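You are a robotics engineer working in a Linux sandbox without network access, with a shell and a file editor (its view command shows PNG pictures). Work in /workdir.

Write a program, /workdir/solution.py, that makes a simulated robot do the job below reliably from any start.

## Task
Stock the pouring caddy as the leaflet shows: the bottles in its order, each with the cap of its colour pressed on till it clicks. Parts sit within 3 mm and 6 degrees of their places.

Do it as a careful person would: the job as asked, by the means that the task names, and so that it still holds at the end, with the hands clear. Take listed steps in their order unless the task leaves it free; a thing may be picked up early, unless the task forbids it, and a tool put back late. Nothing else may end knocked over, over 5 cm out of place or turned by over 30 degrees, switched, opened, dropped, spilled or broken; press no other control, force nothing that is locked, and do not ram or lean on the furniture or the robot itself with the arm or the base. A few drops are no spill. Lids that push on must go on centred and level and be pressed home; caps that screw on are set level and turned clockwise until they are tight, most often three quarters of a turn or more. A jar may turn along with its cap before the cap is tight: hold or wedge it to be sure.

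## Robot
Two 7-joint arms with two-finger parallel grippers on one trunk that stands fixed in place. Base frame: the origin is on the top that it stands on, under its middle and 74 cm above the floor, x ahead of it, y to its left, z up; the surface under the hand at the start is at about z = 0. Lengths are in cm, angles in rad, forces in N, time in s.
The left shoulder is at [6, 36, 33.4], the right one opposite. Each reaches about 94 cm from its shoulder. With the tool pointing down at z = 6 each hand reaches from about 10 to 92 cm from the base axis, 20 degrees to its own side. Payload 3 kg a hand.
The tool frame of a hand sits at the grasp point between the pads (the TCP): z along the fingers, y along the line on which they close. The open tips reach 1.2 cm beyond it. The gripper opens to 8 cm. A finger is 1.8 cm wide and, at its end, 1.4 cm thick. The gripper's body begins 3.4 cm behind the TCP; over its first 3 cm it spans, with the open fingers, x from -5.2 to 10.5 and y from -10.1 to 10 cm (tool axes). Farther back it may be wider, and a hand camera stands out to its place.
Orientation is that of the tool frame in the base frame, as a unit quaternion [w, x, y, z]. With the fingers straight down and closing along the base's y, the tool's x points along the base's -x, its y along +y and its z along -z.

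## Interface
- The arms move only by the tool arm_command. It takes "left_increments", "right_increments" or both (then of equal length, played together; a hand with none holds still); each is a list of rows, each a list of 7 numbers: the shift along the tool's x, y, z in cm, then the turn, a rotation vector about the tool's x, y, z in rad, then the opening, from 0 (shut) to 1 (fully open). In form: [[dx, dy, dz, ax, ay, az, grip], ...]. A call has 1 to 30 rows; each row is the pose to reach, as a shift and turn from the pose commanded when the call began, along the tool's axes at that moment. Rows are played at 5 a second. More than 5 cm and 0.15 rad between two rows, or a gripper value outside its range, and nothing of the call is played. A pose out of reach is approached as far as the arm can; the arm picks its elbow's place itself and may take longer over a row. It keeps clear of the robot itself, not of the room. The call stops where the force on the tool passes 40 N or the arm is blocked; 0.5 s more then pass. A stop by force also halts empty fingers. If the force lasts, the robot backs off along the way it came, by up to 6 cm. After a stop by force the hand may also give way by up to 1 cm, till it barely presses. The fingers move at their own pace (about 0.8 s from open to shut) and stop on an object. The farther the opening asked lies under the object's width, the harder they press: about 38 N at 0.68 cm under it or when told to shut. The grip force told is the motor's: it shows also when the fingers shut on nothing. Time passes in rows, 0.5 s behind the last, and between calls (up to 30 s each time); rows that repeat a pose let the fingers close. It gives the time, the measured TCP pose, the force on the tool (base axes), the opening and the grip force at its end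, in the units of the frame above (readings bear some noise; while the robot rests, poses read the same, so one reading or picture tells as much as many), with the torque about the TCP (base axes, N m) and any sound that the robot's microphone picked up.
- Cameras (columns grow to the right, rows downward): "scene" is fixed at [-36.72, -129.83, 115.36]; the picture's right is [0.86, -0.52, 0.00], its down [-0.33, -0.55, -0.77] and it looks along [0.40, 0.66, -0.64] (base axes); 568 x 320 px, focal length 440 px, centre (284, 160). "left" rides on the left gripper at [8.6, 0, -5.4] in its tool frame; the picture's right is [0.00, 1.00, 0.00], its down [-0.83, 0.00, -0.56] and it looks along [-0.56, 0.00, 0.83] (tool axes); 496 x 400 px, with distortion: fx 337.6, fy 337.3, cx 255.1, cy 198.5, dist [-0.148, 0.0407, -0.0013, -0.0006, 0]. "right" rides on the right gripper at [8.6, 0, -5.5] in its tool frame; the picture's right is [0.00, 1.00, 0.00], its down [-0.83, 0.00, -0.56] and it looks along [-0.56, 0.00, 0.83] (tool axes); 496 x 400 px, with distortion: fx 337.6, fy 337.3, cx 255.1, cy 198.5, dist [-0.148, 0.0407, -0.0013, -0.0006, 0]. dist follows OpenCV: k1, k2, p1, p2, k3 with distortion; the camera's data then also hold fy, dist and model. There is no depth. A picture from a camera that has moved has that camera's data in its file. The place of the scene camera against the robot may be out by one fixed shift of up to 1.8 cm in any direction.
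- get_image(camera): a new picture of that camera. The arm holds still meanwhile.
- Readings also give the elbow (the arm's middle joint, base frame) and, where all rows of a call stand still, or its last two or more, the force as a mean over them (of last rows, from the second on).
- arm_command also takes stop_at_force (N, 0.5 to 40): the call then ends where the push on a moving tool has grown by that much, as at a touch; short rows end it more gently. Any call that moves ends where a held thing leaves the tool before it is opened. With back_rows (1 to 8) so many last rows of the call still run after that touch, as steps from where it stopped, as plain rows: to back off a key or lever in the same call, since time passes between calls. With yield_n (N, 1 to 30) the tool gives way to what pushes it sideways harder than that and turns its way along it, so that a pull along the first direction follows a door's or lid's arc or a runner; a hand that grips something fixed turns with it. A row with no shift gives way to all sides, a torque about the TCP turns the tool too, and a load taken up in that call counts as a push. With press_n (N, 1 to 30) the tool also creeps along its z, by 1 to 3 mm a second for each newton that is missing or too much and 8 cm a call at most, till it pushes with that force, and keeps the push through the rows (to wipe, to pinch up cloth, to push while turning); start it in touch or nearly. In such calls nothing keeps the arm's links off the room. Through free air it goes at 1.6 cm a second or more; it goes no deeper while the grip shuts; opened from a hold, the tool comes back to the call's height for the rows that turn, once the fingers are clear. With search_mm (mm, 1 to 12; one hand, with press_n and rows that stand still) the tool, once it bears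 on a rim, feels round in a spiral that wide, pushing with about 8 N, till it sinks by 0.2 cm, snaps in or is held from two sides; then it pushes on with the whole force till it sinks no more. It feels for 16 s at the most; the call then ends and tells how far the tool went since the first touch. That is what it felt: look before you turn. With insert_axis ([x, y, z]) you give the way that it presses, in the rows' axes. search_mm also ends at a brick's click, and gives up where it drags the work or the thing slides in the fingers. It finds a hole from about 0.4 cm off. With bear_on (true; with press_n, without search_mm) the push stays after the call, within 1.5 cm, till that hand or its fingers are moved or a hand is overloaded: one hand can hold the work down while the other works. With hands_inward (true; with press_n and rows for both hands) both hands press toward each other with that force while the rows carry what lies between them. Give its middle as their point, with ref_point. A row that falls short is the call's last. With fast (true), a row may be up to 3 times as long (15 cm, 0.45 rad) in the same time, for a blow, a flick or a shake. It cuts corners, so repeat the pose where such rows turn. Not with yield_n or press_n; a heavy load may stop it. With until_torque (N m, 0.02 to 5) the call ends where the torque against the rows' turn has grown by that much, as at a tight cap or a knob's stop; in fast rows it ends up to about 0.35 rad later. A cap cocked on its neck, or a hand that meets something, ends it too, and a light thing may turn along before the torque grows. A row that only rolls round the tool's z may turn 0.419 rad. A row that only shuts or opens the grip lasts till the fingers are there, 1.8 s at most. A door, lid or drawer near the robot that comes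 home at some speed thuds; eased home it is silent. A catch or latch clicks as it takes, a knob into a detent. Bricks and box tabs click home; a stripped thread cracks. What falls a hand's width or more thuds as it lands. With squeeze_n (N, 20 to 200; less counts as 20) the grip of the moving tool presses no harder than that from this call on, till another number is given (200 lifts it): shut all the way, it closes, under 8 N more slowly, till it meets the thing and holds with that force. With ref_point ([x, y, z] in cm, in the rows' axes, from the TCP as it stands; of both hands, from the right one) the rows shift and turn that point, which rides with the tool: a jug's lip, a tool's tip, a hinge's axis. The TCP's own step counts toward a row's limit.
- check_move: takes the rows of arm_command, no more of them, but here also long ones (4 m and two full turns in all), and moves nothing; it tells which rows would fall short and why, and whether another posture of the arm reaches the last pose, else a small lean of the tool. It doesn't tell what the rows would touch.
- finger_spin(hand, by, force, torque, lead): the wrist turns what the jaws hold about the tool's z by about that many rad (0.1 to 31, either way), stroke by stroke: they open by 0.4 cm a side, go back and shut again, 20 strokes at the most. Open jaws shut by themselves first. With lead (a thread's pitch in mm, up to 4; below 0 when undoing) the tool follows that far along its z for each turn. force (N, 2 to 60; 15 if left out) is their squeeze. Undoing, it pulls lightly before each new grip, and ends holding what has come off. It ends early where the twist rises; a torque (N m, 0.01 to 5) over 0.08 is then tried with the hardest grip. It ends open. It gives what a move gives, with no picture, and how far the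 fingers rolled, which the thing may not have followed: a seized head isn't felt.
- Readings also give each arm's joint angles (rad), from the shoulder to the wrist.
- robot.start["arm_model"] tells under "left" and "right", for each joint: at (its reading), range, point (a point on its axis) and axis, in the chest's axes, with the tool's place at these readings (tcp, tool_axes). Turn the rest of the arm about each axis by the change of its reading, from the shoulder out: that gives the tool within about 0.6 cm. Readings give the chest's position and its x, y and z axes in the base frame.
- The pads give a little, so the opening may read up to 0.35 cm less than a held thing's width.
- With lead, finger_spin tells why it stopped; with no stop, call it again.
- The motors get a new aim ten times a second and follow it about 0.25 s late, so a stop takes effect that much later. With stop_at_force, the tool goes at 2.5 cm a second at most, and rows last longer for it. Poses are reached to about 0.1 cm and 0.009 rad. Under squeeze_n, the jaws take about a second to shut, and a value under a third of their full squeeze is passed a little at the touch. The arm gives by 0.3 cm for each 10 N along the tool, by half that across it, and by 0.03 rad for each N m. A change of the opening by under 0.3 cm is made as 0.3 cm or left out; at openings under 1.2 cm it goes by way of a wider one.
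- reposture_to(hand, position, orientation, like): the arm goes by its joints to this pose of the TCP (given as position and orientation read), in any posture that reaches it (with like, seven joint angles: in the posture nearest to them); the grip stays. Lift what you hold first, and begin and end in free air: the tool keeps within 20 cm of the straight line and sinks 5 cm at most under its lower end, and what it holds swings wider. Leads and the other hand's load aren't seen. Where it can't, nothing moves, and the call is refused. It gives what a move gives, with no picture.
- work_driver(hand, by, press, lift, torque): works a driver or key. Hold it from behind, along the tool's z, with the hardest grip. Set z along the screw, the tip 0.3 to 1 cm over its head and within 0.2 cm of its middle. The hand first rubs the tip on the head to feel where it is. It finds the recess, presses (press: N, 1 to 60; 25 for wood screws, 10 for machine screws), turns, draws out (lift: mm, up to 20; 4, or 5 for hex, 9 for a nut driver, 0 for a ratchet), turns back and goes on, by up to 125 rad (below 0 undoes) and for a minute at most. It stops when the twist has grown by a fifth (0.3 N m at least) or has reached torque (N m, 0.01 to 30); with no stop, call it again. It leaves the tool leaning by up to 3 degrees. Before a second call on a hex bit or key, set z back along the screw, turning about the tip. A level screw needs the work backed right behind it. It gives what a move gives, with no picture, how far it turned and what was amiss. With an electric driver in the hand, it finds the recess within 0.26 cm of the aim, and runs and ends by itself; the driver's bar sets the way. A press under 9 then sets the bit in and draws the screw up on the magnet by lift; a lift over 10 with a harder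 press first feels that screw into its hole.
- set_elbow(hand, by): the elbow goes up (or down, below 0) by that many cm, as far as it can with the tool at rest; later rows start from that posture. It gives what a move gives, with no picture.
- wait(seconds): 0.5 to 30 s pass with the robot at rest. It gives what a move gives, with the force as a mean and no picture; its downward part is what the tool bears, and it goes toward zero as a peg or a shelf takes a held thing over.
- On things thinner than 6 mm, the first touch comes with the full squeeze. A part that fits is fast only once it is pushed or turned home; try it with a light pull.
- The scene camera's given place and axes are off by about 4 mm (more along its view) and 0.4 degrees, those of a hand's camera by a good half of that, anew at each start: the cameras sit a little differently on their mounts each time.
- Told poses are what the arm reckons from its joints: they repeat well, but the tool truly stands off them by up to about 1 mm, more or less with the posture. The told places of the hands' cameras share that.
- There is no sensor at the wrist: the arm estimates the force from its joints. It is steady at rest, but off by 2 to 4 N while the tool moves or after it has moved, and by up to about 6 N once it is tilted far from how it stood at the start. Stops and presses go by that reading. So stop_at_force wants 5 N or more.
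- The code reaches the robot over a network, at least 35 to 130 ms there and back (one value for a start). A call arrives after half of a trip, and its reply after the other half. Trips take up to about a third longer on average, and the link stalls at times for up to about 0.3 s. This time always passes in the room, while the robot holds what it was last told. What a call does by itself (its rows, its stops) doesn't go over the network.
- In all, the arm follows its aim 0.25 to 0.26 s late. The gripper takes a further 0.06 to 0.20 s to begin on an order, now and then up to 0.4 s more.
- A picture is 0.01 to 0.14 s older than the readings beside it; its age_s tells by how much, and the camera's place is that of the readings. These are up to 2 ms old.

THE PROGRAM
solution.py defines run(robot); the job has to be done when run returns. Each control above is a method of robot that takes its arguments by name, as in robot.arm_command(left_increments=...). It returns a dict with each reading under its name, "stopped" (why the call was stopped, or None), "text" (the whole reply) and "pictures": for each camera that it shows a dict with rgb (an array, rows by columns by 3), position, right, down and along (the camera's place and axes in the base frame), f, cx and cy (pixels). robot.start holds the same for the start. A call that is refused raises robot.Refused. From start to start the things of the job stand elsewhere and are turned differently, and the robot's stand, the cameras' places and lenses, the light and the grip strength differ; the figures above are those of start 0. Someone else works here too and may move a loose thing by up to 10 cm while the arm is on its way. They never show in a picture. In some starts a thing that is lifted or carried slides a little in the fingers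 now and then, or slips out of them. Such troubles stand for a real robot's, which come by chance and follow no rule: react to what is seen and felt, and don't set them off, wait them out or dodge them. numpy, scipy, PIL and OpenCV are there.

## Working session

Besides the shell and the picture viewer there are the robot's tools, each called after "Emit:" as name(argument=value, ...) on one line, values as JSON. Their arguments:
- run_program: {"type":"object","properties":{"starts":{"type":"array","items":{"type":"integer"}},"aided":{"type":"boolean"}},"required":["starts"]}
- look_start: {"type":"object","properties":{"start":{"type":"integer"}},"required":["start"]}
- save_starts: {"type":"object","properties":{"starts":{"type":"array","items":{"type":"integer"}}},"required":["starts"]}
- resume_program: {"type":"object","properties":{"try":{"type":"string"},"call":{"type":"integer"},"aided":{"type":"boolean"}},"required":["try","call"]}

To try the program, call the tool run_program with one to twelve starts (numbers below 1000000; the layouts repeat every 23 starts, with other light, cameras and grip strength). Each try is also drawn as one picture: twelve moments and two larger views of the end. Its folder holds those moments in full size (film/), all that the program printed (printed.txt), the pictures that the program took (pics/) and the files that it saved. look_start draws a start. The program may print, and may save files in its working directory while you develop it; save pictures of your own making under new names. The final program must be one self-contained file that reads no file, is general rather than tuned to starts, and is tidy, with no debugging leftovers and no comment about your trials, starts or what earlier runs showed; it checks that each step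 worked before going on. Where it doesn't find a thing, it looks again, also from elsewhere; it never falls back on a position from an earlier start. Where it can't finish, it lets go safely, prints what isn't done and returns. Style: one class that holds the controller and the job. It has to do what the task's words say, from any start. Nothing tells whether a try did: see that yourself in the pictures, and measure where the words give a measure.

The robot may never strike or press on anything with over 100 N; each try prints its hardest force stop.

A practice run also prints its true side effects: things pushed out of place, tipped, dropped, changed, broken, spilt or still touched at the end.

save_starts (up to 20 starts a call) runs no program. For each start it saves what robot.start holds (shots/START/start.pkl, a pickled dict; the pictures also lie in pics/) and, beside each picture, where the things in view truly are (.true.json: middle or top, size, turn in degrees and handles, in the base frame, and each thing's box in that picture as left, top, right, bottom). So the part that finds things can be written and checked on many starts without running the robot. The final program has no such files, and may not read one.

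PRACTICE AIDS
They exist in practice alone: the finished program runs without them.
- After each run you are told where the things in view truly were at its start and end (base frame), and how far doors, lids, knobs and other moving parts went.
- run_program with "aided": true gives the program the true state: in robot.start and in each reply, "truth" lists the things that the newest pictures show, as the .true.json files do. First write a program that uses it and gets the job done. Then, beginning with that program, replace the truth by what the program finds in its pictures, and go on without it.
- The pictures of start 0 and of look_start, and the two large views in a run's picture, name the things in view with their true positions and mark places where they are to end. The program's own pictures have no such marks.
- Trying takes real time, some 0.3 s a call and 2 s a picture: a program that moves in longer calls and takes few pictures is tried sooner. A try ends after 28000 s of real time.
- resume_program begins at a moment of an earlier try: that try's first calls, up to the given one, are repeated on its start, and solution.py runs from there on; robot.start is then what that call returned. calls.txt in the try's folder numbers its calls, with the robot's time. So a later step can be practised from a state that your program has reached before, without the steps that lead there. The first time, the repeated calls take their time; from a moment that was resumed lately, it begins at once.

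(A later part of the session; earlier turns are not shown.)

```bash
cd /workdir; wc -l src/*.py; cat src/50_motion.py
```

```text
   160 src/10_geometry.py
   175 src/20_arms.py
   273 src/30_kit.py
   379 src/40_vision.py
   242 src/50_motion.py
   261 src/60_seeing.py
   361 src/70_handling.py
   111 src/80_job.py
  1962 total
# ------------------------------------------------------------------------ controller and job

CRUISE = 13.5  # Height above which hands and loads cross the table.
ATTEMPTS, PASSES = 12, 3
# Until the room has been seen, the arms keep out of the far part of the table and from beside it.
UNSEEN_ROOM = [box((64, -200, 0), (200, 200, 200)), box((CLEAR_AHEAD, -200, 0), (200, 200, 30)), *sides(-44, 44)]
# A way to bring a hand down on a thing in that pose: from which posture, with the other arm in which,
# and the direction from which it makes the last stretch.
Reach = namedtuple("Reach", "cost hand grip pose posture park lift")
# How a hand leaves again: along lift up to a level, then straight to the place at which it started in that posture.
WayOut = namedtuple("WayOut", "lift level start posture")
Load = namedtuple("Load", "thing hand grip")


def cheapest(reaches):
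    return min(reaches, key=lambda reach: reach.cost, default=None)


class Setback(Exception):
    """A step did not work."""


class CaddyStocker:
    """Drives the robot and does the job."""

    def __init__(self, robot):
        self.robot = robot
        self.reading = dict(robot.start)
        self.rng = np.random.default_rng(0)
        self.opening = dict.fromkeys(HANDS, FULL_GAP)
        self.mount = {hand: CAMERA.copy() for hand in HANDS}
        self.wood = dict.fromkeys(HANDS, WOOD)
        self.pad_views = {hand: [] for hand in HANDS}
        self.shunned = {hand: [] for hand in HANDS}
        self.caddy, self.rack, self.leaflet = Thing(CADDY, "brown"), Thing(RACK, "wood"), Thing(LEAFLET, "white")
        self.stock = stock_list(self.caddy)
        self.things = [self.caddy, self.rack, self.leaflet, *self.stock]
        self.room_solids = UNSEEN_ROOM
        self.grid = self.free = None         # Points on the table, and which of them have nothing strange on them.
        self.way_out = {}                    # For a hand that is down, how it came there.
        self.load = None
        self.last_seen = {}
        self.missed = defaultdict(list)      # For a thing, the poses in which the fingers did not get it.
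        self.unfaced = {thing for thing in self.stock if thing.shape is CAP}  # Their mouths may be at either end.
        self.faint = set()                   # Things that are hard to see, so that not seeing them means little.
        self.given_up = set()                # Lost things that have been searched for in vain.
        self.done = set()
        self.setbacks = self.misses = 0      # Setbacks with the thing that is due, and since the last pick.
        self.heard = ""

    # ---- talking to the robot

    def call(self, control, **arguments):
        """Runs a control and returns why it was stopped, if it was."""
        try:
            reply = getattr(self.robot, control)(**arguments)
        except self.robot.Refused as refusal:
            raise Setback(f"{control} was refused: {refusal}") from refusal
        self.reading.update(reply)
        self.heard += reply.get("heard") or ""
        return reply["stopped"]

    def read(self, hand, name):
        return np.array(self.reading[f"{hand}_{name}"], float)

    def tool(self, hand):
        pose = shift(*self.read(hand, "position"))
        pose[:3, :3] = Rotation.from_quat(np.roll(self.read(hand, "orientation"), -1)).as_matrix()
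        return pose

    def posture(self, hand):
        return self.read(hand, "joint angles")

    def play(self, hand, steps, **options):
        rows = [[*map(float, step), self.opening[hand] / FULL_GAP] for step in steps]
        return self.call("arm_command", **{f"{hand}_increments": rows}, **options)

    def glide(self, hand, *goals, stride=3.0, start=None, **options):
        """Moves the tool along straight lines through the goals, by at most stride for each row; tells why it did not arrive.

        The moves count from where the tool is, or from start: where it would be if nothing pressed on it.
        """
        rows, start = [np.zeros(6)], self.tool(hand) if start is None else start
        for goal in goals:
            way = six_of(inverse(start) @ goal) - rows[-1]
            count = int(max(norm(way[:3]) / stride, norm(way[3:]) / min(0.1, stride / 5))) + 1
            rows += list(rows[-1] + np.linspace(0, way, min(count, 30 // len(goals)) + 1)[1:])
        stopped = self.play(hand, rows[1:], **options)
        return stopped or not self.has_reached(hand, goals[-1]) and f"the {hand} arm falls short"

    def has_reached(self, hand, goal):
        miss = six_of(inverse(goal) @ self.tool(hand))
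        return norm(miss[:3]) < 0.45 and norm(miss[3:]) < 0.04

    def approach(self, hand, *goals, **options):
        """Like glide, but not to arrive is a setback, after which the arm shuns the postures of that way down."""
        stopped = self.glide(hand, *goals, **options)
        if not self.has_reached(hand, goals[-1]):
            self.shunned[hand] += [self.posture(hand), self.way_out[hand].posture]
            raise Setback(stopped)

    def set_fingers(self, hand, opening, **options):
        self.opening[hand] = float(np.clip(opening, 0, FULL_GAP))
        self.play(hand, [np.zeros(6)], **options)

    # ---- planning motions

    def solids(self, *without):
        return [solid for thing in self.things if thing.pose is not None and thing not in without for solid in thing.solids]

    def scene(self, hand, other, level, *without):
        """The solids and the zones that an arm must keep clear of, with the other in that posture and the table at that level."""
        arm = arm_solids(OTHER[hand], other)
        return (Solids(TRUNK + arm + self.room_solids + self.solids(*without) + [floor_at(level)]),
                Solids(FOOT_ZONES + [solid._replace(pad=solid.pad + BERTH) for solid in arm]))

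    def carries(self, hand):
        return self.load is not None and self.load.hand == hand

    def spheres(self, hand):
        """The hand, with its load."""
        spheres = hand_spheres(self.opening[hand])
        return with_load(spheres, self.load.thing, self.load.grip) if self.carries(hand) else spheres

    def is_at(self, hand, posture):
        return np.abs(self.posture(hand) - posture).max() < 0.2

    def parks(self, hand):
        """Where the arm can wait, the nearest first."""
        return sorted(PARKS, key=lambda park: norm(park - self.posture(hand)))

    def aversion(self, hand, postures, other):
        """High for postures at a joint's limit, folded, close to the other arm's shoulder, and where the robot would not go before."""
        wrists, shoulder = carry(link_frames(hand, postures)[:, 8], [(0, 0, -13)]), link_spheres(link_frames(OTHER[hand], other), (1, 2))
        costs = 4 * ramp(-sphere_gap(wrists, np.array([12]), *shoulder), -2.5, 5) + 4 * np.exp(-limit_room(postures) / 0.04).sum(1)
        costs += 4 * ramp(postures[:, 3], 2.95, 0.12) + 2 * ramp(-postures[:, 5], -0.2, 0.5) * ramp(np.abs(postures[:, 4]), 1.1, 0.6)
        return costs + sum(4 * (np.abs(postures - shunned).max(1) < 0.4) for shunned in self.shunned[hand])

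    def effort(self, hand, postures, park):
        """The cost of going to each posture, with the other arm parked there."""
        return posture_cost(postures, self.posture(hand)) + self.aversion(hand, postures, park) + 0.5 * (not self.is_at(OTHER[hand], park))

    def route(self, hand, goal):
        """Postures from the present one to the goal between which the arm can swing freely, high over the table."""
        start, spheres = self.posture(hand), self.spheres(hand)
        scenes = self.scene(hand, self.posture(OTHER[hand]), 0), [Solids([floor_at(CRUISE - 1.5)] + (self.held().solids if self.carries(OTHER[hand]) else []))]
        vias = start + self.rng.uniform(size=(900, 1)) * (goal - start)
        vias += self.rng.uniform(-0.7, 1, (900, 1)).clip(0) * (DRAWN_IN - vias) * (DRAWN_IN != 0)
        vias += self.rng.normal(size=(900, 7)) * np.linspace(0.15, 1.0, 900)[:, None] * (1, 0.8, 0.6, 0.8, 0.6, 0.7, 1)
        end_room = [arm_room(hand, np.array([start, goal]), spheres, *scene) for scene in scenes]

        def passable(a, b):
            path = np.linspace(a, b, int(np.abs(b - a).max() / 0.035) + 2)
            away = np.abs(path[:, None] - (start, goal)).max(2)
            wanted = [np.minimum(1.5, (room - slack + 4 * away).min(1)) for room, slack in zip(end_room, (0.1, 1.0))]
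            return all((arm_room(hand, path[first::5], spheres, *scene) >= least[first::5]).all()
                       for first in (2, 4, 0, 1, 3) if first < len(path) for scene, least in zip(scenes, wanted))

        if passable(start, goal):
            return [start, goal]
        vias = vias[limit_room(vias).min(1) > 0.1]
        vias = vias[np.min([arm_room(hand, vias, spheres, *scene) for scene in scenes], axis=0) > 2.5]
        nodes = np.vstack([goal, vias[::len(vias) // 120 + 1]])
        to_goal = norm(nodes - goal) + 0.5 * (np.arange(len(nodes)) > 0)
        tolls = 0.5 + 0.4 * self.aversion(hand, nodes, self.posture(OTHER[hand])) * (np.arange(len(nodes)) > 0)
        queue, reached = [(0.0, 0.0, -1, ())], set()
        for _ in range(2500):
            if not queue:
                break
            _, length, node, trail = heapq.heappop(queue)
            points = [start] + [nodes[index] for index in trail]
            if node in reached or trail and not passable(*points[-2:]):
                continue
            if node == 0:
                return points
            reached.add(node)
            lengths = length + norm(nodes - points[-1]) + tolls
            for index, total in enumerate(lengths):
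                heapq.heappush(queue, (total + 3 * to_goal[index], total, index, trail + (index,)))
        raise Setback(f"no free way for the {hand} arm")

    def stray(self, hand, posture):
        """How far the arm's links are from where they are in that posture."""
        frames = link_frames(hand, np.array([posture, self.posture(hand)]))
        return norm(frames[0, :, :3, 3] - frames[1, :, :3, 3])[[4, 5, 8]].max()

    def reposture(self, hand, posture):
        """Goes to a posture by the joints or, where the robot refuses that, by leading the tool along the same way."""
        pose, start = tool_at(hand, posture), self.posture(hand)
        try:
            stopped = self.call("reposture_to", hand=hand, position=pose[:3, 3].tolist(), like=posture.tolist(),
                                orientation=np.roll(Rotation.from_matrix(pose[:3, :3]).as_quat(), 1).tolist())
        except Setback:
            for via in np.linspace(start, posture, int(np.abs(posture - start).max() / 0.3) + 2)[1:]:
                if stopped := self.glide(hand, tool_at(hand, via)) or self.stray(hand, via) > 8 and "the arm strays from its way":
                    break
        if stopped:
            raise Setback(stopped)

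    def swing(self, hand, goal):
        points = self.route(hand, goal)
            for posture in np.linspace(a, b, int(np.abs(b - a)[:6].max() / 0.9) + 2)[1:]:
                self.reposture(hand, posture)
        if self.stray(hand, goal) > 2.5:
            self.reposture(hand, goal)
        if self.stray(hand, goal) > 6 or norm((self.tool(hand) - tool_at(hand, goal))[:3, 3]) > 1:
            raise Setback(f"the {hand} arm has not reached its posture")

    def park(self, hand, posture):
        for _ in range(3):
            with suppress(Setback):
                if not self.is_at(hand, posture):
                    self.swing(hand, posture)
        if not self.is_at(hand, posture):
            raise Setback(f"the {hand} arm cannot get out of the way")

    def travel(self, hand, goal, park):
        """Parks the other arm and brings this one to a posture."""
        self.park(OTHER[hand], park)
        try:
            self.swing(hand, goal)
        except Setback:
            self.shunned[hand].append(goal)
            raise

    def come_down(self, hand, goal, lift, distance, **options):
        """Brings a hand to that distance from the goal, in the direction of lift, and notes the way back."""
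        hover = shift(*distance * lift) @ goal
        self.way_out.setdefault(hand, WayOut(lift, hover[2, 3], self.tool(hand)[:3, 3], self.posture(hand)))
        self.approach(hand, hover, stride=1.5, **options)

    def rise(self, hand):
        """Takes a hand back the way it came down, also if its load slips out meanwhile."""
        if hand in self.way_out:
            lift, level, start, _ = self.way_out.pop(hand)
            for _ in range(2):
                tool = self.tool(hand)
                goals = shift(*max(level - tool[2, 3], 0) * lift / lift[2]) @ tool, shift(*start - tool[:3, 3]) @ tool
                if "left the tool" not in (self.glide(hand, *goals, stride=1.2) or ""):
                    break
```

```bash
cd /workdir; cat src/60_seeing.py
```

```text
    # ---- seeing

    def calibrate(self, hand, data):
        """Measures how the camera sits on its hand, from where it shows the open pads."""
        self.pad_views[hand].append(Picture(data, hand, np.eye(4), CAMERA, []))
        found = fit(Thing(PADS, "black", np.eye(4)), self.pad_views[hand], [], (0.14, 0.14, 0.3, 0.0015, 0.0015, 0.0015), CAMERA)
        if found.score > 0.5:
            self.mount[hand][:] = inverse(found.pose) @ CAMERA

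    def picture(self, hand):
        self.call("wait", seconds=0.5)
        data = self.robot.get_image(camera=hand)["pictures"][hand]
        if self.read(hand, "finger_gap") > FULL_GAP - 0.05 and len(self.pad_views[hand]) < 5:
            self.calibrate(hand, data)
        arms = arm_solids(OTHER[hand], self.posture(OTHER[hand]), -3.4) + arm_solids(hand, self.posture(hand))[:12]
        fingers = [solid for side in HANDS for solid in finger_solids(self.tool(side), self.read(side, "finger_gap"))]
        picture = Picture(data, hand, self.tool(hand), self.mount[hand], TRUNK + arms + fingers, self.wood[hand])
        picture.balance(self.solids())
        self.wood[hand] = picture.wood
        return picture

    def look(self, points, distance, slants, headings=around(12), without=(), earlier=(), hands=None):
        """A picture from the place that shows most of the points, away from where the earlier ones were taken."""
        eyes = np.array([shift(*points.mean(0)) @ turn("z", angle) @ turn("y", -slant) @ shift(z=distance)
                         for slant in slants for angle in headings]) @ DOWN @ turn("z", np.pi / 2)
        tools, solids = eyes @ inverse(CAMERA), self.solids(*without)
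        shown = np.array([replace(self.pad_views["left"][0], tool=tool, robot=TRUNK + finger_solids(tool, FULL_GAP))
                         .shows(points, solids).mean() for tool in tools])
        view_costs = 8 * (1 - shown) + sum(4 * np.exp(-3 * norm(eyes[:, :3, 3] - old.eye) / distance) for old in earlier)
        for _ in range(4):
            options = []
            for hand in hands or ([self.load.hand] if self.load else HANDS):
                postures, index = solve_postures(hand, tools, 33)
                park = self.posture(OTHER[hand]) if self.carries(OTHER[hand]) else self.parks(OTHER[hand])[0]
                costs, scene = self.effort(hand, postures, park) + view_costs[index], self.scene(hand, park, CRUISE - 1.5)
                for batch in np.array_split(np.argsort(costs), len(costs) // 150 + 1) if len(costs) else ():
                    free = batch[arm_room(hand, postures[batch], self.spheres(hand), *scene) > 1.5]
                    if len(free):
                        options.append((costs[free[0]], hand, postures[free[0]], park))
                        break
            if options:
                _, hand, posture, park = min(options)
                with suppress(Setback):
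                    self.travel(hand, posture, park)
                    return self.picture(hand)
        raise Setback("no place to look from")

    def overview(self, places, distance, slants=(0, 0.25, 0.5), earlier=()):
        """Pictures of the table around each of the places that can be looked at."""
        pictures = []
        for place in places:
            points = table_grid(np.subtract(place, 0.4 * distance), np.add(place, 0.45 * distance), 0.1 * distance).reshape(-1, 3)
            with suppress(Setback):
                pictures.append(self.look(points, distance, slants, earlier=earlier))
        return pictures

    def look_round(self, place, distance, earlier=()):
        """Pictures of the table around a place from above and from two sides, other than the earlier ones."""
        pictures = []
        for slants in ((0, 0.25, 0.4), (0.5, 0.7), (0.5, 0.7)):
            pictures += self.overview([place], distance, slants, [*earlier, *pictures])
        return pictures

    def move(self, thing, pose):
        """Notes a thing's pose, or with None that it is lost or lifted; what is in or on it goes along."""
        old, thing.pose = thing.pose, pose
        if old is not None:
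            self.last_seen[thing] = carry(old, [thing.shape.middle])[0]
        for rider in self.things:
            if rider.base is thing and pose is not None and rider in self.done:
                self.move(rider, rider.goal)
            elif rider.base is thing and rider.pose is not None:
                self.move(rider, None if pose is None else pose @ inverse(old) @ rider.pose)

    def note(self, thing, sighting, base=None):
        """Takes a sighting for true if it is clear enough, and tells if it is; less will do in the thing's seat."""
        is_clear = sighting.score > thing.shape.sure * (0.4 if thing in self.done else 0.7 if base and base is thing.host else 1)
        if is_clear:
            self.move(thing, sighting.pose)
            thing.base = base
        return is_clear

    def alike(self, thing):
        """The solids of what has the same colour as the thing."""
        others = [other for other in self.things if other.colour != thing.colour or other is thing]
        return self.solids(*others) + (TRUNK if thing.colour in MUTED else [])

    def spot(self, thing, pictures, grid):
        """Searches the pictures for a thing in its usual rest somewhere on the grid; tells if it is clearly there."""
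        solids = self.solids(thing)
        poses = likely_poses(thing, thing.shape.rests[0], pictures, grid, solids, self.alike(thing), 4)
        for reach in (0.7, 0.3):
            sightings = [sight(replace(thing, pose=pose), pictures, solids, sliding(replace(thing, pose=pose), reach)) for pose in poses]
            poses = [sighting.pose for sighting in sightings]
        if sightings:
            self.last_seen[thing] = best_of(sightings).pose[:3, 3]
        return self.note(thing, best_of(sightings))

    def spot_leaflet(self, pictures, grid):
        """Finds the leaflet's stand by the strip of table that its foot covers."""
        covered = 1 - 2 * colour_map(pictures, "wood", grid, 0, self.solids())
        poses = best_footprints(covered, grid, LEAFLET.points, np.linspace(-0.3, 0.3, 31), 1)
        self.leaflet.pose = poses[0] if poses else None

    def spot_rack(self, pictures, grid):
        """Finds the rack, which hardly stands out from the table, together with what stands in it."""
        plates = (thing for thing in self.stock if thing.shape in PLATES)
        slots = {thing: slot for thing, slot in zip(plates, RACK_SLOTS) if thing.base is self.rack or thing not in self.last_seen}
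        inmates = [replace(thing, pose=slot) for thing, slot in slots.items()]
        parts = [part._replace(points=carry(inmate.pose, part.points)) for inmate in inmates for part in inmate.shape.parts]
        whole = replace(RACK, parts=RACK.parts + parts, solids=RACK.solids + [solid for inmate in inmates for solid in inmate.solids])
        solids, sightings = self.solids(self.rack, *slots), []
        for inmate in inmates[:1]:
            for pose in likely_poses(inmate, shift(z=0.5), pictures, grid, solids, (), 3):
                pose = fit(replace(inmate, pose=pose), pictures, solids, (0.4, 0.4, 0, 0, 0, 0.15)).pose
                guesses = [pose @ flip @ inverse(twin.pose) for flip in inmate.shape.turns for twin in inmates if twin.shape is inmate.shape]
                sightings += [fit(Thing(whole, "teal", guess), pictures, solids, (0.3, 0.3, 0, 0, 0, 0.06)) for guess in guesses]
        if self.note(self.rack, best_of(sightings)):
            for thing, slot in slots.items():
                thing.pose, thing.base = self.rack.pose @ slot, self.rack

    def survey(self):
        """Finds the caddy, then the leaflet, the stock and the bounds of the room."""
        pictures = []
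        for place in itertools.product((27, 40, 15), (12, -15, 42, -42)):
            pictures += self.overview([place], 48)
            if pictures and self.spot(self.caddy, pictures, table_grid((0, -70), (60, 80))):
                break
        else:
            raise Setback("the caddy was not found")
        y = self.caddy.middle[1]
        self.grid = table_grid((-6, y - 70), (80, y + 70))
        places = [(x, y + side) for side, rows in zip((42, 14, -14, -42), itertools.cycle(((18, 50), (50, 18)))) for x in rows]
        pictures += self.overview(places, 46)
        self.move(self.caddy, fit(self.caddy, pictures, [], sliding(self.caddy, 0.3)).pose)
        near = self.grid[20:-25, 40:-30]
        self.spot_leaflet(pictures, table_grid((36, y - 40), (64, y + 40)))
        self.spot_rack(pictures, near)
        for thing in sorted(self.stock, key=lambda thing: (thing.shape is CAP, -thing.shape.sure)):
            if thing.shape not in PLATES:
                self.spot(thing, pictures, near)
        self.find_lost(self.caddy)
        self.free, room = chart_table(pictures, self.grid, self.solids())
        self.room_solids = room + (UNSEEN_ROOM[1:2] if self.leaflet.pose is None else [])

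    def find(self, thing):
        """Looks for a lost thing: around where it was last, then all over the table, from ever new sides."""
        y, last = self.grid[..., 1].mean(), self.last_seen.get(thing)
        places = [] if last is None else [(last[:2], 36), (last[:2], 28)]
        pictures = []
        for place, distance in places + [((x, y + side), 38) for side in (0, 34, -34) for x in (52, 20)]:
            pictures += self.look_round(place, distance, pictures)
            if pictures:
                self.locate(thing, pictures[-6:], table_grid(np.subtract(place, 24), np.add(place, 24)))
            if thing.pose is not None:
                if last is not None and norm(thing.middle - last) < 0.5:
                    self.faint.add(thing)
                if thing.shape.mouth:
                    self.unfaced.add(thing)
                self.given_up.discard(thing)
                return
        self.missed[thing].clear()
        self.given_up.add(thing)
        raise Setback(f"the {thing} was not found")

    def locate(self, thing, pictures, grid):
        """Notes where the pictures show a lost thing: in its seat, in the rack, or anyhow and anywhere on the grid."""
        if thing is self.caddy:
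            self.spot(thing, pictures, self.grid)
        elif thing is self.rack or thing.shape in PLATES and thing not in self.last_seen:
            self.spot_rack(pictures, self.grid)
        else:
            seated, racked = self.sight_seated(thing, pictures), self.sight_racked(thing, pictures)
            best = clearest(best_of((seated, racked)), sight_fallen(thing, pictures, grid, self.solids(), self.alike(thing), self.missed[thing]))
            if best is seated or best is racked:
                self.note(thing, best, thing.host if best is seated else self.rack)
            elif self.note(thing, best) and self.caddy.pose is not None:
                is_sunk = Solids(self.caddy.solids).room(carry(best.pose[None], thing.shape.skin), np.zeros(1)) < -0.5
                thing.base = self.caddy if is_sunk and abs(best.pose[2, 2]) > 0.95 else None

    def find_lost(self, due):
        """Finds what has got lost, since it may be in the way; only the thing that is due must be found."""
        for thing in self.things:
            if thing.pose is None and thing is not self.leaflet and not (self.load and self.load.thing is thing):
                if thing in (due, self.caddy):
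                    self.find(thing)
                elif thing not in self.done | self.given_up:
                    with suppress(Setback):
                        self.find(thing)

    def sight_racked(self, thing, pictures):
        """The best sighting of the thing in a free slot of the rack."""
        slots = self.rack.pose @ RACK_SLOTS if self.rack.pose is not None and thing.shape in PLATES else ()
        taken = [other.pose[:3, 3] for other in self.stock if other.base is self.rack and other.pose is not None]
        return best_of(self.resight(replace(thing, pose=slot, base=self.rack), pictures, self.solids())
                       for slot in slots if all(norm(slot[:3, 3] - foot) > 2 for foot in taken))

    def sight_seated(self, thing, pictures):
        """The best sighting of the thing in its seat or stuck on its way in."""
        def at(height, aside, along):
            spread = aside, aside, along, aside / 4, aside / 4, 0.02 * (thing.shape.spins < ROUND)
            return sight(replace(thing, pose=shift(z=height) @ thing.goal), pictures, self.solids(thing), spread)

        if not self.is_ready(thing):
            return best_of(())
        return clearest(best_of(at(0, aside, 0.05) for aside in (0.06, 0.12)), *(at(share * thing.shape.entry, 0.12, 0.4) for share in (0.5, 1)))

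    def resight(self, thing, pictures, solids, doubt=1):
        """Looks for a thing close to where it is taken to be: leaning in the rack, slid on a level surface, or askew."""
        if thing.base is self.rack:
            return sight(thing, pictures, solids, doubt * np.array((0.08, 0.04, 0.04, 0.025, 0.012, 0.01)), thing.pose, TRUST)
        if thing.is_level:
            return sight(thing, pictures, solids, sliding(thing, 0.3 * doubt), trust=TRUST)
        askew, level = sight(thing, pictures, solids, *tumbling(thing, 0.15 * doubt), TRUST), laid_down(thing.shape, thing.pose)
        if thing.base or apart(thing.shape, thing.pose, level) > 1:
            return askew
        return clearest(self.resight(replace(thing, pose=level), pictures, solids, doubt), askew)

    def review(self, picture, wanted):
        """Refits the wanted thing and the loose ones in a picture, and notices those that are gone from their places."""
        lost = []
        for thing in self.things:
            if thing.pose is None or thing is self.leaflet or thing.base and thing is not wanted:
                continue
            solids = self.solids(thing) + (self.held().solids if self.load else [])
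            shown = picture.shows(thing.probes, solids)
            least = 0.7 if thing is not wanted else 0.05 if thing is self.caddy else 0.3
            if shown.mean() > least and norm(picture.eye - thing.middle) < 40:
                found = self.resight(thing, [picture], solids)
                if thing is wanted and found.score < thing.shape.sure:
                    found = clearest(found, self.resight(thing, [picture], solids, 3))
                is_bare = likeness(picture.tones(thing.probes[shown]), "wood").mean() > 0.6
                if found.score > 0.5 * thing.shape.sure:
                    self.move(thing, found.pose)
                elif shown.mean() > 0.7 and thing.base in (None, self.rack) and thing not in self.faint and (thing is wanted or is_bare):
                    lost.append(thing)
        for thing in lost:
            self.move(thing, None)
        if lost:
            raise Setback(f"the {lost[0]} is no longer where it was")

    def face(self, thing):
        """Finds out on which side a hollow thing has its mouth, by looking at the sides that may have it."""
        shape, pictures = thing.shape, []
        twins = shift(*shape.middle) @ turn("y", around(shape.mouth.twins)) @ shift(*-shape.middle)
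        evidence, headings = np.zeros(len(twins)), around(24)
        for _ in range(5):
            doubtful = twins[evidence > evidence.max() - 0.1]
            outwards = unit(carry(thing.pose @ doubtful, shape.mouth.rim).mean(1) - thing.middle)
            is_facing = ((turn("z", headings) @ turn("y", -0.7))[:, :3, 2] @ outwards.T).max(1) > 0.5
            if len(doubtful) == 1 or not is_facing.any():
                break
            try:
                pictures.append(self.look(thing.probes, 27, (0.6, 0.75), headings[is_facing], [thing], pictures))
            except Setback:
                return
            self.review(pictures[-1], thing)
            evidence += [openness(pictures[-1], replace(thing, pose=thing.pose @ twin), self.solids(thing)) for twin in twins]
        thing.pose = thing.pose @ twins[np.argmax(evidence)]
        self.unfaced.discard(thing)
```

```bash
cd /workdir; cat src/70_handling.py
```

```text
    # ---- planning picks and places

    def obstacles(self, thing):
        """What a hand at the thing must keep clear of, the arms aside."""
        return Solids(TRUNK + [zone._replace(pad=BERTH - 0.2) for zone in FOOT_ZONES] + self.room_solids + self.solids(thing))

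    def reach(self, hand, grip, thing, poses, costs=(0.0,), head_on=False):
        """The cheapest way to hold the thing by that grip in one of the poses: from straight above, or head on along the fingers."""
        poses = (np.array(poses)[:, None] @ thing.shape.turns).reshape(-1, 4, 4)
        tools = poses @ grip.pose
        costs = np.repeat(costs, len(thing.shape.turns)) + grip.cost + 3 * np.abs(tools[:, 2, 1]) + self.rng.uniform(0, 0.7 * self.setbacks)
        lifts = -tools[:, :3, 2] if head_on else np.tile(UP, (len(tools), 1))
        usable = np.flatnonzero(is_over_table(tools, grip))
        if not len(usable):
            return None
        fingers, scene = np.vstack([finger_spheres(opening_for(grip)), finger_spheres(grip.width)]), self.obstacles(thing)
        for part, least, wanted in ((HAND_SPHERES, 0.25, 0.8), (fingers, 0.05, 0.3)):
            centres = np.hstack([carry(tools[usable], part[:, :3]) + run * lifts[usable, None] for run in np.linspace(0, thing.shape.clearing, 3)])
            gaps = scene.room(centres, np.tile(part[:, 3], 3))
            costs[usable] += 3 * np.exp(-np.maximum(gaps, 0) / wanted)
            usable = usable[gaps > least]
            if not len(usable):
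                return None
        postures, index = solve_postures(hand, tools[usable], 41)
        is_near_other, options = norm((poses[0] - ARM_FOOT[OTHER[hand]])[:2, 3]) < 36, []
        for park in self.parks(OTHER[hand]):
            if len(postures) and (is_near_other or not options):
                totals = costs[usable[index]] + self.effort(hand, postures, park)
                order = np.argsort(totals)
                best = np.r_[order[:300], order[300::len(order) // 400 + 1]]
                chosen = usable[index[best]]
                options += filter(None, [self.descent(hand, grip, thing, park, postures[best], poses[chosen], lifts[chosen], totals[best])])
        return cheapest(options)

    def descent(self, hand, grip, thing, park, postures, poses, lifts, costs):
        """Of the postures that hold the thing in the poses, the cheapest to which the arm can come down."""
        scene, spheres = self.scene(hand, park, 0, thing), hand_spheres(opening_for(grip))
        gaps = arm_room(hand, postures, spheres[:7], *scene)
        if gaps.max() <= 0:
            return None
        postures, poses, lifts, costs = (values[gaps > 0] for values in (postures, poses, lifts, costs + 2 * np.exp(-np.maximum(gaps, 0) / 1.5)))
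        loaded, tools = with_load(spheres, thing, grip), poses @ grip.pose
        full = CRUISE - (carry(tools[0], loaded[:, :3])[:, 2] - loaded[:, 3]).min()
        runs = np.linspace(0, max(full, 7), 13)[:, None, None]
        beyond = np.maximum(runs - thing.shape.clearing, 0)
        is_beyond = beyond.ravel() > 0
        outward = unit((tools - ARM_FOOT[hand])[:, :3, 3] * (1, 1, 0))
        for extra, slant in enumerate((0 * outward, -tools[:, :3, 2] * (1, 1, 0), outward, 2 * outward - 0.5 * UP, np.eye(3)[0] + 0 * outward)):
            paths, counts = follow(hand, postures, shifts((runs - beyond) * lifts + beyond * (UP + slant)) @ tools)
            totals, found = costs + 0.15 * (len(runs) - counts), []
            hopeful = [option for option in np.argsort(totals) if counts[option] > 4]
            for option in hopeful[:8] + hopeful[8::6]:
                if found and totals[option] > min(found)[0]:
                    break
                path, steps = paths[option, :counts[option]], slice(counts[option])
                gaps = np.where(is_beyond[steps], arm_room(hand, path, loaded, *scene), arm_room(hand, path, spheres, *scene))
                to_thing = arm_room(hand, path, spheres, Solids(replace(thing, pose=poses[option]).solids))
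                is_open = np.cumprod((gaps > np.linspace(-0.2, 0.8, 13)[steps]) & (to_thing > -0.1)) > 0
                tops = np.flatnonzero(is_open & is_beyond[steps] & (np.minimum(gaps, to_thing) > 1.5))
                if len(tops) and is_open[4]:
                    sums = costs[option] + 0.15 * (len(runs) - 1 - tops) + np.maximum.accumulate(self.aversion(hand, path, park))[tops]
                    found.append((sums.min(), option, tops[np.argmin(sums)]))
            if found:
                cost, option, top = min(found)
                return Reach(cost + min(extra, 1), hand, grip, poses[option], paths[option, top], park, lifts[option])
        return None

    def snatches(self, cap, width):
        """Ways to get a cap out of a corner with a loose grip, whichever way it lies: random tries, of which the roomiest breed.

        In a wide grip the cap may lie nearer to one finger, which then sweeps it to the middle.
        """
        low, high = np.array([(0, -1.1, -1.4, 1.4 - width / 2, 0.5), (2 * np.pi, 1.1, 1.4, width / 2 - 1.4, 0.85)])
        grip = Grip(shift(z=1.8) @ DOWN, width, 4 + 0.4 * width, True)
        spheres, scene = hand_spheres(opening_for(grip)), self.obstacles(cap)
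        spheres, tries = np.vstack([spheres, spheres - (0, 0, CAP.clearing, 0)]), self.rng.uniform(low, high, (2000, 5))
        for count in (80, 60, 0):
            tools = shift(*cap.middle) @ turn("z", tries[:, 0]) @ shifts(tries[:, 2:]) @ turn("y", tries[:, 1]) @ DOWN
            gaps = scene.room(carry(tools, spheres[:, :3]), spheres[:, 3]) - 9 * ~is_over_table(tools, grip)
            order = np.argsort(0.1 * tries[:, 2] ** 2 - np.minimum(gaps, 0.5) + self.rng.uniform(0, 0.1, len(gaps)))
            chosen = tries[order[:240]]
            tries = np.clip(tries[order[:count]].repeat(12, 0) + 0.04 * (high - low) * self.rng.normal(size=(12 * count, 5)), low, high)
        poses, costs = tools[order[:240]] @ inverse(grip.pose), 3 * chosen[:, 2] ** 2 + 0.3 * np.abs(chosen[:, 3]) + 3 * (chosen[:, 4] - 0.5)
        picks, stand_in = [], replace(cap, shape=replace(CAP, spins=1))
        for hand, part in itertools.product(HANDS, (0, 1)):
            if pick := self.reach(hand, grip, stand_in, poses[part::2], costs[part::2], True):
                tool = pick.pose @ grip.pose
                swept = shift(*tool[:3, 1] * (tool[:3, 1] @ (tool[:3, 3] - cap.middle))) @ cap.pose
                picks.append(pick._replace(pose=swept, grip=grip._replace(pose=inverse(swept) @ tool)))
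        return picks

    def reach_seat(self, hand, grip, thing):
        """Like reach, for the thing's seat; what slides in far may be let go above it."""
        if grip.loose or not self.is_ready(thing):
            return None
        drops = np.arange(0, thing.shape.drop + 0.1, 0.5)
        return self.reach(hand, grip, thing, [shift(z=drop) @ thing.goal for drop in drops], drops)

    def free_places(self, thing, avoid=()):
        """Places on the table where the thing can be put down, the roomy ones near the caddy first."""
        clearance = CELL * ndimage.distance_transform_edt(np.pad(self.free, 1))[1:-1:10, 1:-1:10].ravel()
        places = self.grid[::10, ::10].reshape(-1, 3)
        around_it = Solids(self.solids(thing) + TRUNK + FOOT_ZONES + [drum(14, 0, 5, shift(*place)) for place in avoid])
        clearance = np.minimum(clearance, around_it.room(places[:, None] + UP, np.array([7.0])) + 7)
        order = np.argsort(0.5 * norm(places - self.caddy.middle) - 4 * clearance + np.abs(places[:, 0] - 35))
        chosen = []
        for place in places[order][clearance[order] > min(thing.shape.radius, 4) + 2]:
            if all(norm(place - other) > 9 for other in chosen):
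                chosen.append(place)
        return chosen[:10]

    def reach_stopover(self, hand, grip, thing, avoid=()):
        """A way to put the thing down: best so that it can be seated from there, else as near to its usual rest as may be."""
        finishers, options = self.finishers(thing), []
        rank = thing.shape.best_rest(grip)
        for place in self.free_places(thing, avoid):
            for rest in thing.shape.rests[rank:max(rank + 1, 2)]:
                for angle in around(1 if thing.shape.spins == ROUND and abs(rest[2, 2]) > 0.9 else 8):
                    pose = shift(*place) @ turn("z", angle) @ rest
                    if put := self.reach(hand, grip, thing, [pose, shift(z=0.3) @ pose], (0, 3)):
                        takes = filter(None, (self.reach(*finisher, thing, [pose], head_on=True) for finisher in finishers))
                        options.append(put._replace(cost=put.cost + min((take.cost for take in takes), default=30 + rest[2, 2] ** 2)))
            if sum(option.cost < 30 or rank or not finishers for option in options) > 2:
                break
        return cheapest(options)

    def finishers(self, thing):
        """The hands and the usual grips with which the thing can be seated."""
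        return [(hand, grip) for hand in HANDS for grip in thing.shape.grips if self.reach_seat(hand, grip, thing)]

    def plan_pick(self, thing, avoid=()):
        """The best way to take the thing: so that it can be seated at once, else, or to clear some places, for a stopover."""
        picks = []
        for choice in (thing.shape.grips, thing.shape.spare_grips):
            direct = []
            for grip, hand in itertools.product(sorted(choice, key=lambda grip: grip.cost), HANDS):
                if direct and 2 * grip.cost + 2 > min(direct)[0]:
                    break
                if norm(((thing.pose @ grip.pose)[:3, 3] - thing.middle)[:2]) > thing.shape.lever:
                    continue
                if pick := self.reach(hand, grip, thing, [thing.pose], head_on=thing.base is None):
                    picks.append(pick)
                    if put := not avoid and self.reach_seat(hand, grip, thing):
                        direct.append((pick.cost + put.cost, len(picks) - 1))
            if direct:
                return picks[min(direct)[1]]
            if any(pick.cost < 9 and not thing.shape.best_rest(pick.grip) for pick in picks):
                break
        else:
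            for width in (2.8, 5.0, 7.1) if thing.shape is CAP else ():
                if width < 3 or min((pick.cost for pick in picks), default=99) > 16:
                    picks += self.snatches(thing, width)
        for pick in sorted(picks, key=lambda pick: pick.cost + 6 * thing.shape.best_rest(pick.grip))[:6]:
            if self.reach_stopover(pick.hand, pick.grip, thing, avoid):
                return pick
        return None

    # ---- picking and placing

    def held(self):
        """The load, as it is now in the hand."""
        return replace(self.load.thing, pose=self.tool(self.load.hand) @ inverse(self.load.grip.pose))

    def settle(self, hand, goal, point, tolerance):
        """Nudges the tool until a point that rides with it is where it would be with the tool at the goal."""
        for _ in range(4):
            tool = self.tool(hand)
            miss = (carry(goal, [point]) - carry(tool, [point]))[0]
            if norm(miss * (1, 1, 0.4)) < tolerance:
                break
            self.glide(hand, shift(*0.8 * miss) @ tool)

    def check_load(self):
        thing, hand, grip = self.load
        if not (1.3 if grip.loose else max(grip.width - 0.5, 0.08)) < self.read(hand, "finger_gap") < grip.width + 0.3:
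            self.last_seen[thing] = self.held().middle
            self.load = None
            raise Setback(f"the {thing} is not in the fingers")

    def pick(self, thing, way):
        _, hand, grip, pose, posture, park, lift = way
        hold, clearing = inverse(thing.pose) @ pose @ grip.pose, thing.shape.clearing
        self.travel(hand, posture, park)
        self.review(self.picture(hand), thing)
        if norm((thing.pose @ hold - pose @ grip.pose)[:3, 3]) > 1.2:
            raise Setback(f"the {thing} has shifted")
        self.opening[hand] = opening_for(grip)
        self.come_down(hand, thing.pose @ hold, lift, clearing)
        self.review(self.picture(hand), thing)
        goal = thing.pose @ hold
        is_shallow = thing.shape in PLATES and grip.width > 1 and not thing.base
        above = shift(z=0.25 * is_shallow) @ goal
        self.approach(hand, shift(*(clearing - 0.5) * lift) @ above, above, stride=0.7, stop_at_force=7)
        self.settle(hand, above, np.zeros(3), 0.13)
        if is_shallow:
            self.glide(hand, shift(z=-0.25) @ goal, stride=0.06, stop_at_force=5)
        slack = inverse(goal) @ self.tool(hand)
        self.set_fingers(hand, 0, squeeze_n=thing.shape.squeeze)
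        self.load = Load(thing, hand, grip._replace(pose=grip.pose @ shift(slack[0, 3], 0, slack[2, 3])))
        self.missed[thing].append(thing.pose)
        self.move(thing, None)
        thing.base, self.misses = None, 0
        self.check_load()
        self.missed[thing].clear()
        self.rise(hand)
        self.check_load()

    def aim(self, host):
        """Looks at the load and at what it goes into, and corrects where both are taken to be."""
        thing, hand, grip = self.load
        picture = self.picture(hand)
        self.check_load()
        spin = 0.01 * (thing.shape.spins < ROUND)
        axes = shift(*picture.tool[:3, 3]) @ turn("z", heading(picture.tool[:3, 1]) - np.pi / 2)
        kept, slid, swung = (0.015, 0.015, 0.02, 0.008, 0.012, spin), (0.06, 0.03, 0.5, 0.01, 0.04, spin), (0.1, 0.02, 0.1, 0.008, 0.12, spin)
        found = clearest(*(sight(self.held(), [picture], self.solids(), spread, axes, TRUST) for spread in (kept, slid, swung)))
        if found.score > 0.4 * thing.shape.sure and not grip.loose:
            self.load = Load(thing, hand, grip._replace(pose=inverse(found.pose) @ picture.tool))
        self.review(picture, self.caddy)
        if host and host.base:
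            spread = np.add(sliding(host, 0.04), (0, 0, 0.02, 0, 0, 0))
            self.move(host, fit(host, [picture], self.solids(host) + self.held().solids, spread).pose)

    def check_grip(self):
        """Lets the other hand look how a plate has swung between the pads; its own hand sees it only edge on."""
        thing, hand, grip = self.load
        tool = self.tool(hand)
        headings = heading(tool[:3, 1]) + np.add.outer((0, np.pi), np.linspace(-0.7, 0.7, 5)).ravel()
        picture = self.look(self.held().probes, 30, (1.1, 1.25, 1.4), headings, hands=[OTHER[hand]])
        found = best_of(sight(self.held(), [picture], self.solids(), (0.2, 0.1, 0.3, 0, swing, 0), tool, TRUST) for swing in (0.05, 0.15))
        if found.score > thing.shape.sure:
            moved = six_of(inverse(tool) @ found.pose @ grip.pose) * (1, 0, 1, 0, 1, 0)
            self.load = Load(thing, hand, grip._replace(pose=grip.pose @ inverse(motion(moved))))

    def edge_in(self, rim):
        """Works a sharp-edged load over the rim, one corner first; where that meets the rim, it tries a little to the side.

        Tells if the arm had the room to cant the load.
        """
        thing, hand, grip = self.load
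        corners, steps = (np.array(column) for column in zip(*thing.shape.ways_in))
        tools = rim @ steps @ grip.pose
        canted = follow(hand, np.tile(self.posture(hand), (len(tools), 1)), [tools[:, 1]] * 2)[0][:, -1]
        gaps = np.minimum(arm_room(hand, canted, hand_spheres(grip.width), *self.scene(hand, self.posture(OTHER[hand]), 0)), 20 * limit_room(canted).min(1) - 1)
        gaps[follow(hand, canted, [tools[:, 1]])[1] == 0] = -9
        if gaps.max() < 0:
            return False
        merits = np.minimum(gaps, 1) - 0.1 * norm((corners - grip.pose[:3, 3])[:, :2]) + self.rng.uniform(0, 0.7 * self.misses, len(gaps))
        best = np.argmax(merits - 99 * (gaps < 0))
        aside = unit(np.cross(UP, rim[:3, :3] @ corners[best]))
        for count, offset in enumerate(self.rng.normal(0, 0.04 * min(self.misses, 3)) + np.array((0, 0.1, -0.1, 0.2, -0.2, 0.3, -0.3))):
            goal = shift(*offset * aside) @ tools[best, 0]
            self.approach(hand, shift(z=0.5 * bool(count)) @ self.tool(hand), goal, stride=0.7)
            self.settle(hand, goal, carry(inverse(grip.pose), [corners[best]])[0], 0.045)
            _, dipped, pressed, upright, centred = tools[best] @ inverse(tools[best, 0]) @ self.tool(hand)
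            if not self.glide(hand, dipped, stride=0.2, stop_at_force=6) and (self.tool(hand) - dipped)[2, 3] < 0.125:
                self.glide(hand, pressed, stride=0.2, start=dipped)
                if not self.glide(hand, upright, centred, stride=0.2, start=pressed, stop_at_force=12):
                    return True
                break
        raise Setback(f"the {thing} does not go in")

    def lower(self, pose, force):
        """Lowers the load to that pose or until it meets that force, and tells how far it stays off."""
        hand = self.load.hand
        self.glide(hand, shift(z=pose[2, 3] - self.held().pose[2, 3] - 0.1) @ self.tool(hand), stride=0.4, stop_at_force=force)
        self.check_load()
        off = (self.held().pose - pose)[:3, 3]
        return off[2] if norm(off[:2]) < 0.7 else np.inf

    def slide_in(self, pose, entry):
        """Lowers the load to that pose; where it meets a rim, it feels for the opening."""
        thing, hand, _ = self.load
        slack = np.clip(entry / 2, 0.4, 0.8)
        if (height := self.lower(pose, 7)) > slack:
            if height > entry - 0.6 > 0 and thing.shape not in PLATES:
                self.play(hand, np.zeros((2, 6)), press_n=8, search_mm=min(4 + 2 * self.misses, 9), insert_axis=(-self.tool(hand)[2, :3]).tolist())
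                self.check_load()
            if self.lower(pose, 14) > (slack if entry else 1.4):
                raise Setback(f"the {thing} does not go in")

    def press_on(self):
        """Presses the cap in the fingers down, ever harder, until it clicks."""
        cap, hand, _ = self.load
        for force in (22, 30, 37):
            if "snap" not in self.heard:
                self.glide(hand, shift(z=-1.8) @ self.tool(hand), stride=0.15, stop_at_force=force)
        if "snap" not in self.heard:
            raise Setback(f"the {cap} has not clicked")

    def place(self, put, host):
        """Brings the load down as planned, into the host or onto the table, and lets go."""
        thing, hand, grip = self.load
        local = inverse(host.pose) @ put.pose if host else put.pose
        entry = thing.shape.entry - (put.pose - thing.goal)[2, 3] if host else 0
        self.travel(hand, put.posture, put.park)
        for height in (thing.shape.clearing, entry + 0.35 if host else 1.5):
            self.aim(host)
            pose = host.pose @ local if host else local
            self.come_down(hand, pose @ self.load.grip.pose, UP, height)
        is_canted = host and thing.shape.corner and (self.misses != 2 or thing.shape in PLATES)
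        if not (is_canted and self.edge_in(shift(z=entry) @ pose)):
            self.settle(hand, shift(z=height) @ pose @ self.load.grip.pose, inverse(self.load.grip.pose)[:3, 3], 0.045 if host else 0.3)
        self.heard = ""
        self.slide_in(pose, entry)
        if host and thing.shape is CAP:
            self.press_on()
            self.done.add(thing)
        self.release(thing.goal if host else pose, host)
        if not host and (grip.loose or self.misses):
            self.move(thing, None)

    def release(self, pose, base):
        """Lets go of the load, which is in that pose, and takes the hand up."""
        thing, hand, grip = self.load
        self.set_fingers(hand, opening_for(grip))
        self.load, thing.base = None, base
        self.move(thing, pose)
        self.rise(hand)
        self.set_fingers(hand, FULL_GAP)

    def let_go(self):
        """Sets the load down as it is held: on a free place if the arm gets there, else where it is."""
        thing, hand, grip = self.load
        grounded = shift(z=-carry(self.held().pose, thing.shape.points)[:, 2].min()) @ self.held().pose
        centred = shift(*-self.held().middle[:2]) @ grounded
        poses = [shift(*place) @ turn("z", angle) @ centred for place in self.free_places(thing)[:4] for angle in around(4)]
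        with suppress(Setback):
            if put := poses and self.reach(hand, grip, thing, poses, np.zeros(len(poses))):
                self.travel(hand, put.posture, put.park)
                grounded = put.pose
        with suppress(Setback):
            self.come_down(hand, grounded @ grip.pose, UP, 0, stop_at_force=7)
        self.release(self.held().pose, None)
        self.move(thing, None)

    def take(self, thing):
        """Picks the thing up or, if it is hemmed in, the nearest of its neighbours that can be moved."""
        loose = [other for other in self.stock if other.pose is not None and other.base is None and other is not thing]
        for other in [thing] + sorted(loose, key=lambda other: norm(other.middle - thing.middle)):
            if norm(other.middle - thing.middle) < 22 and (way := self.plan_pick(other, [] if other is thing else [thing.middle])):
                return self.pick(other, way)
        raise Setback(f"neither hand can take the {thing} to its place")

    def deliver(self, due):
        """Seats the load if it is the thing that is due and the grip allows it, else puts it down on the table."""
        if self.misses and self.load.thing.shape in PLATES:
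            with suppress(Setback):
                self.check_grip()
        thing, hand, grip = self.load
        seat = thing is due and self.reach_seat(hand, grip, thing)
        avoid = [] if thing is due else [due.middle]
        is_balky = self.misses > (6 if thing.shape in PLATES else 2)
        if stopover := (not seat or is_balky or thing in self.unfaced) and self.reach_stopover(hand, grip, thing, avoid):
            self.place(stopover, None)
        elif seat:
            self.place(seat, thing.host)
        else:
            self.let_go()
            raise Setback(f"there was no good place for the {thing}")
```

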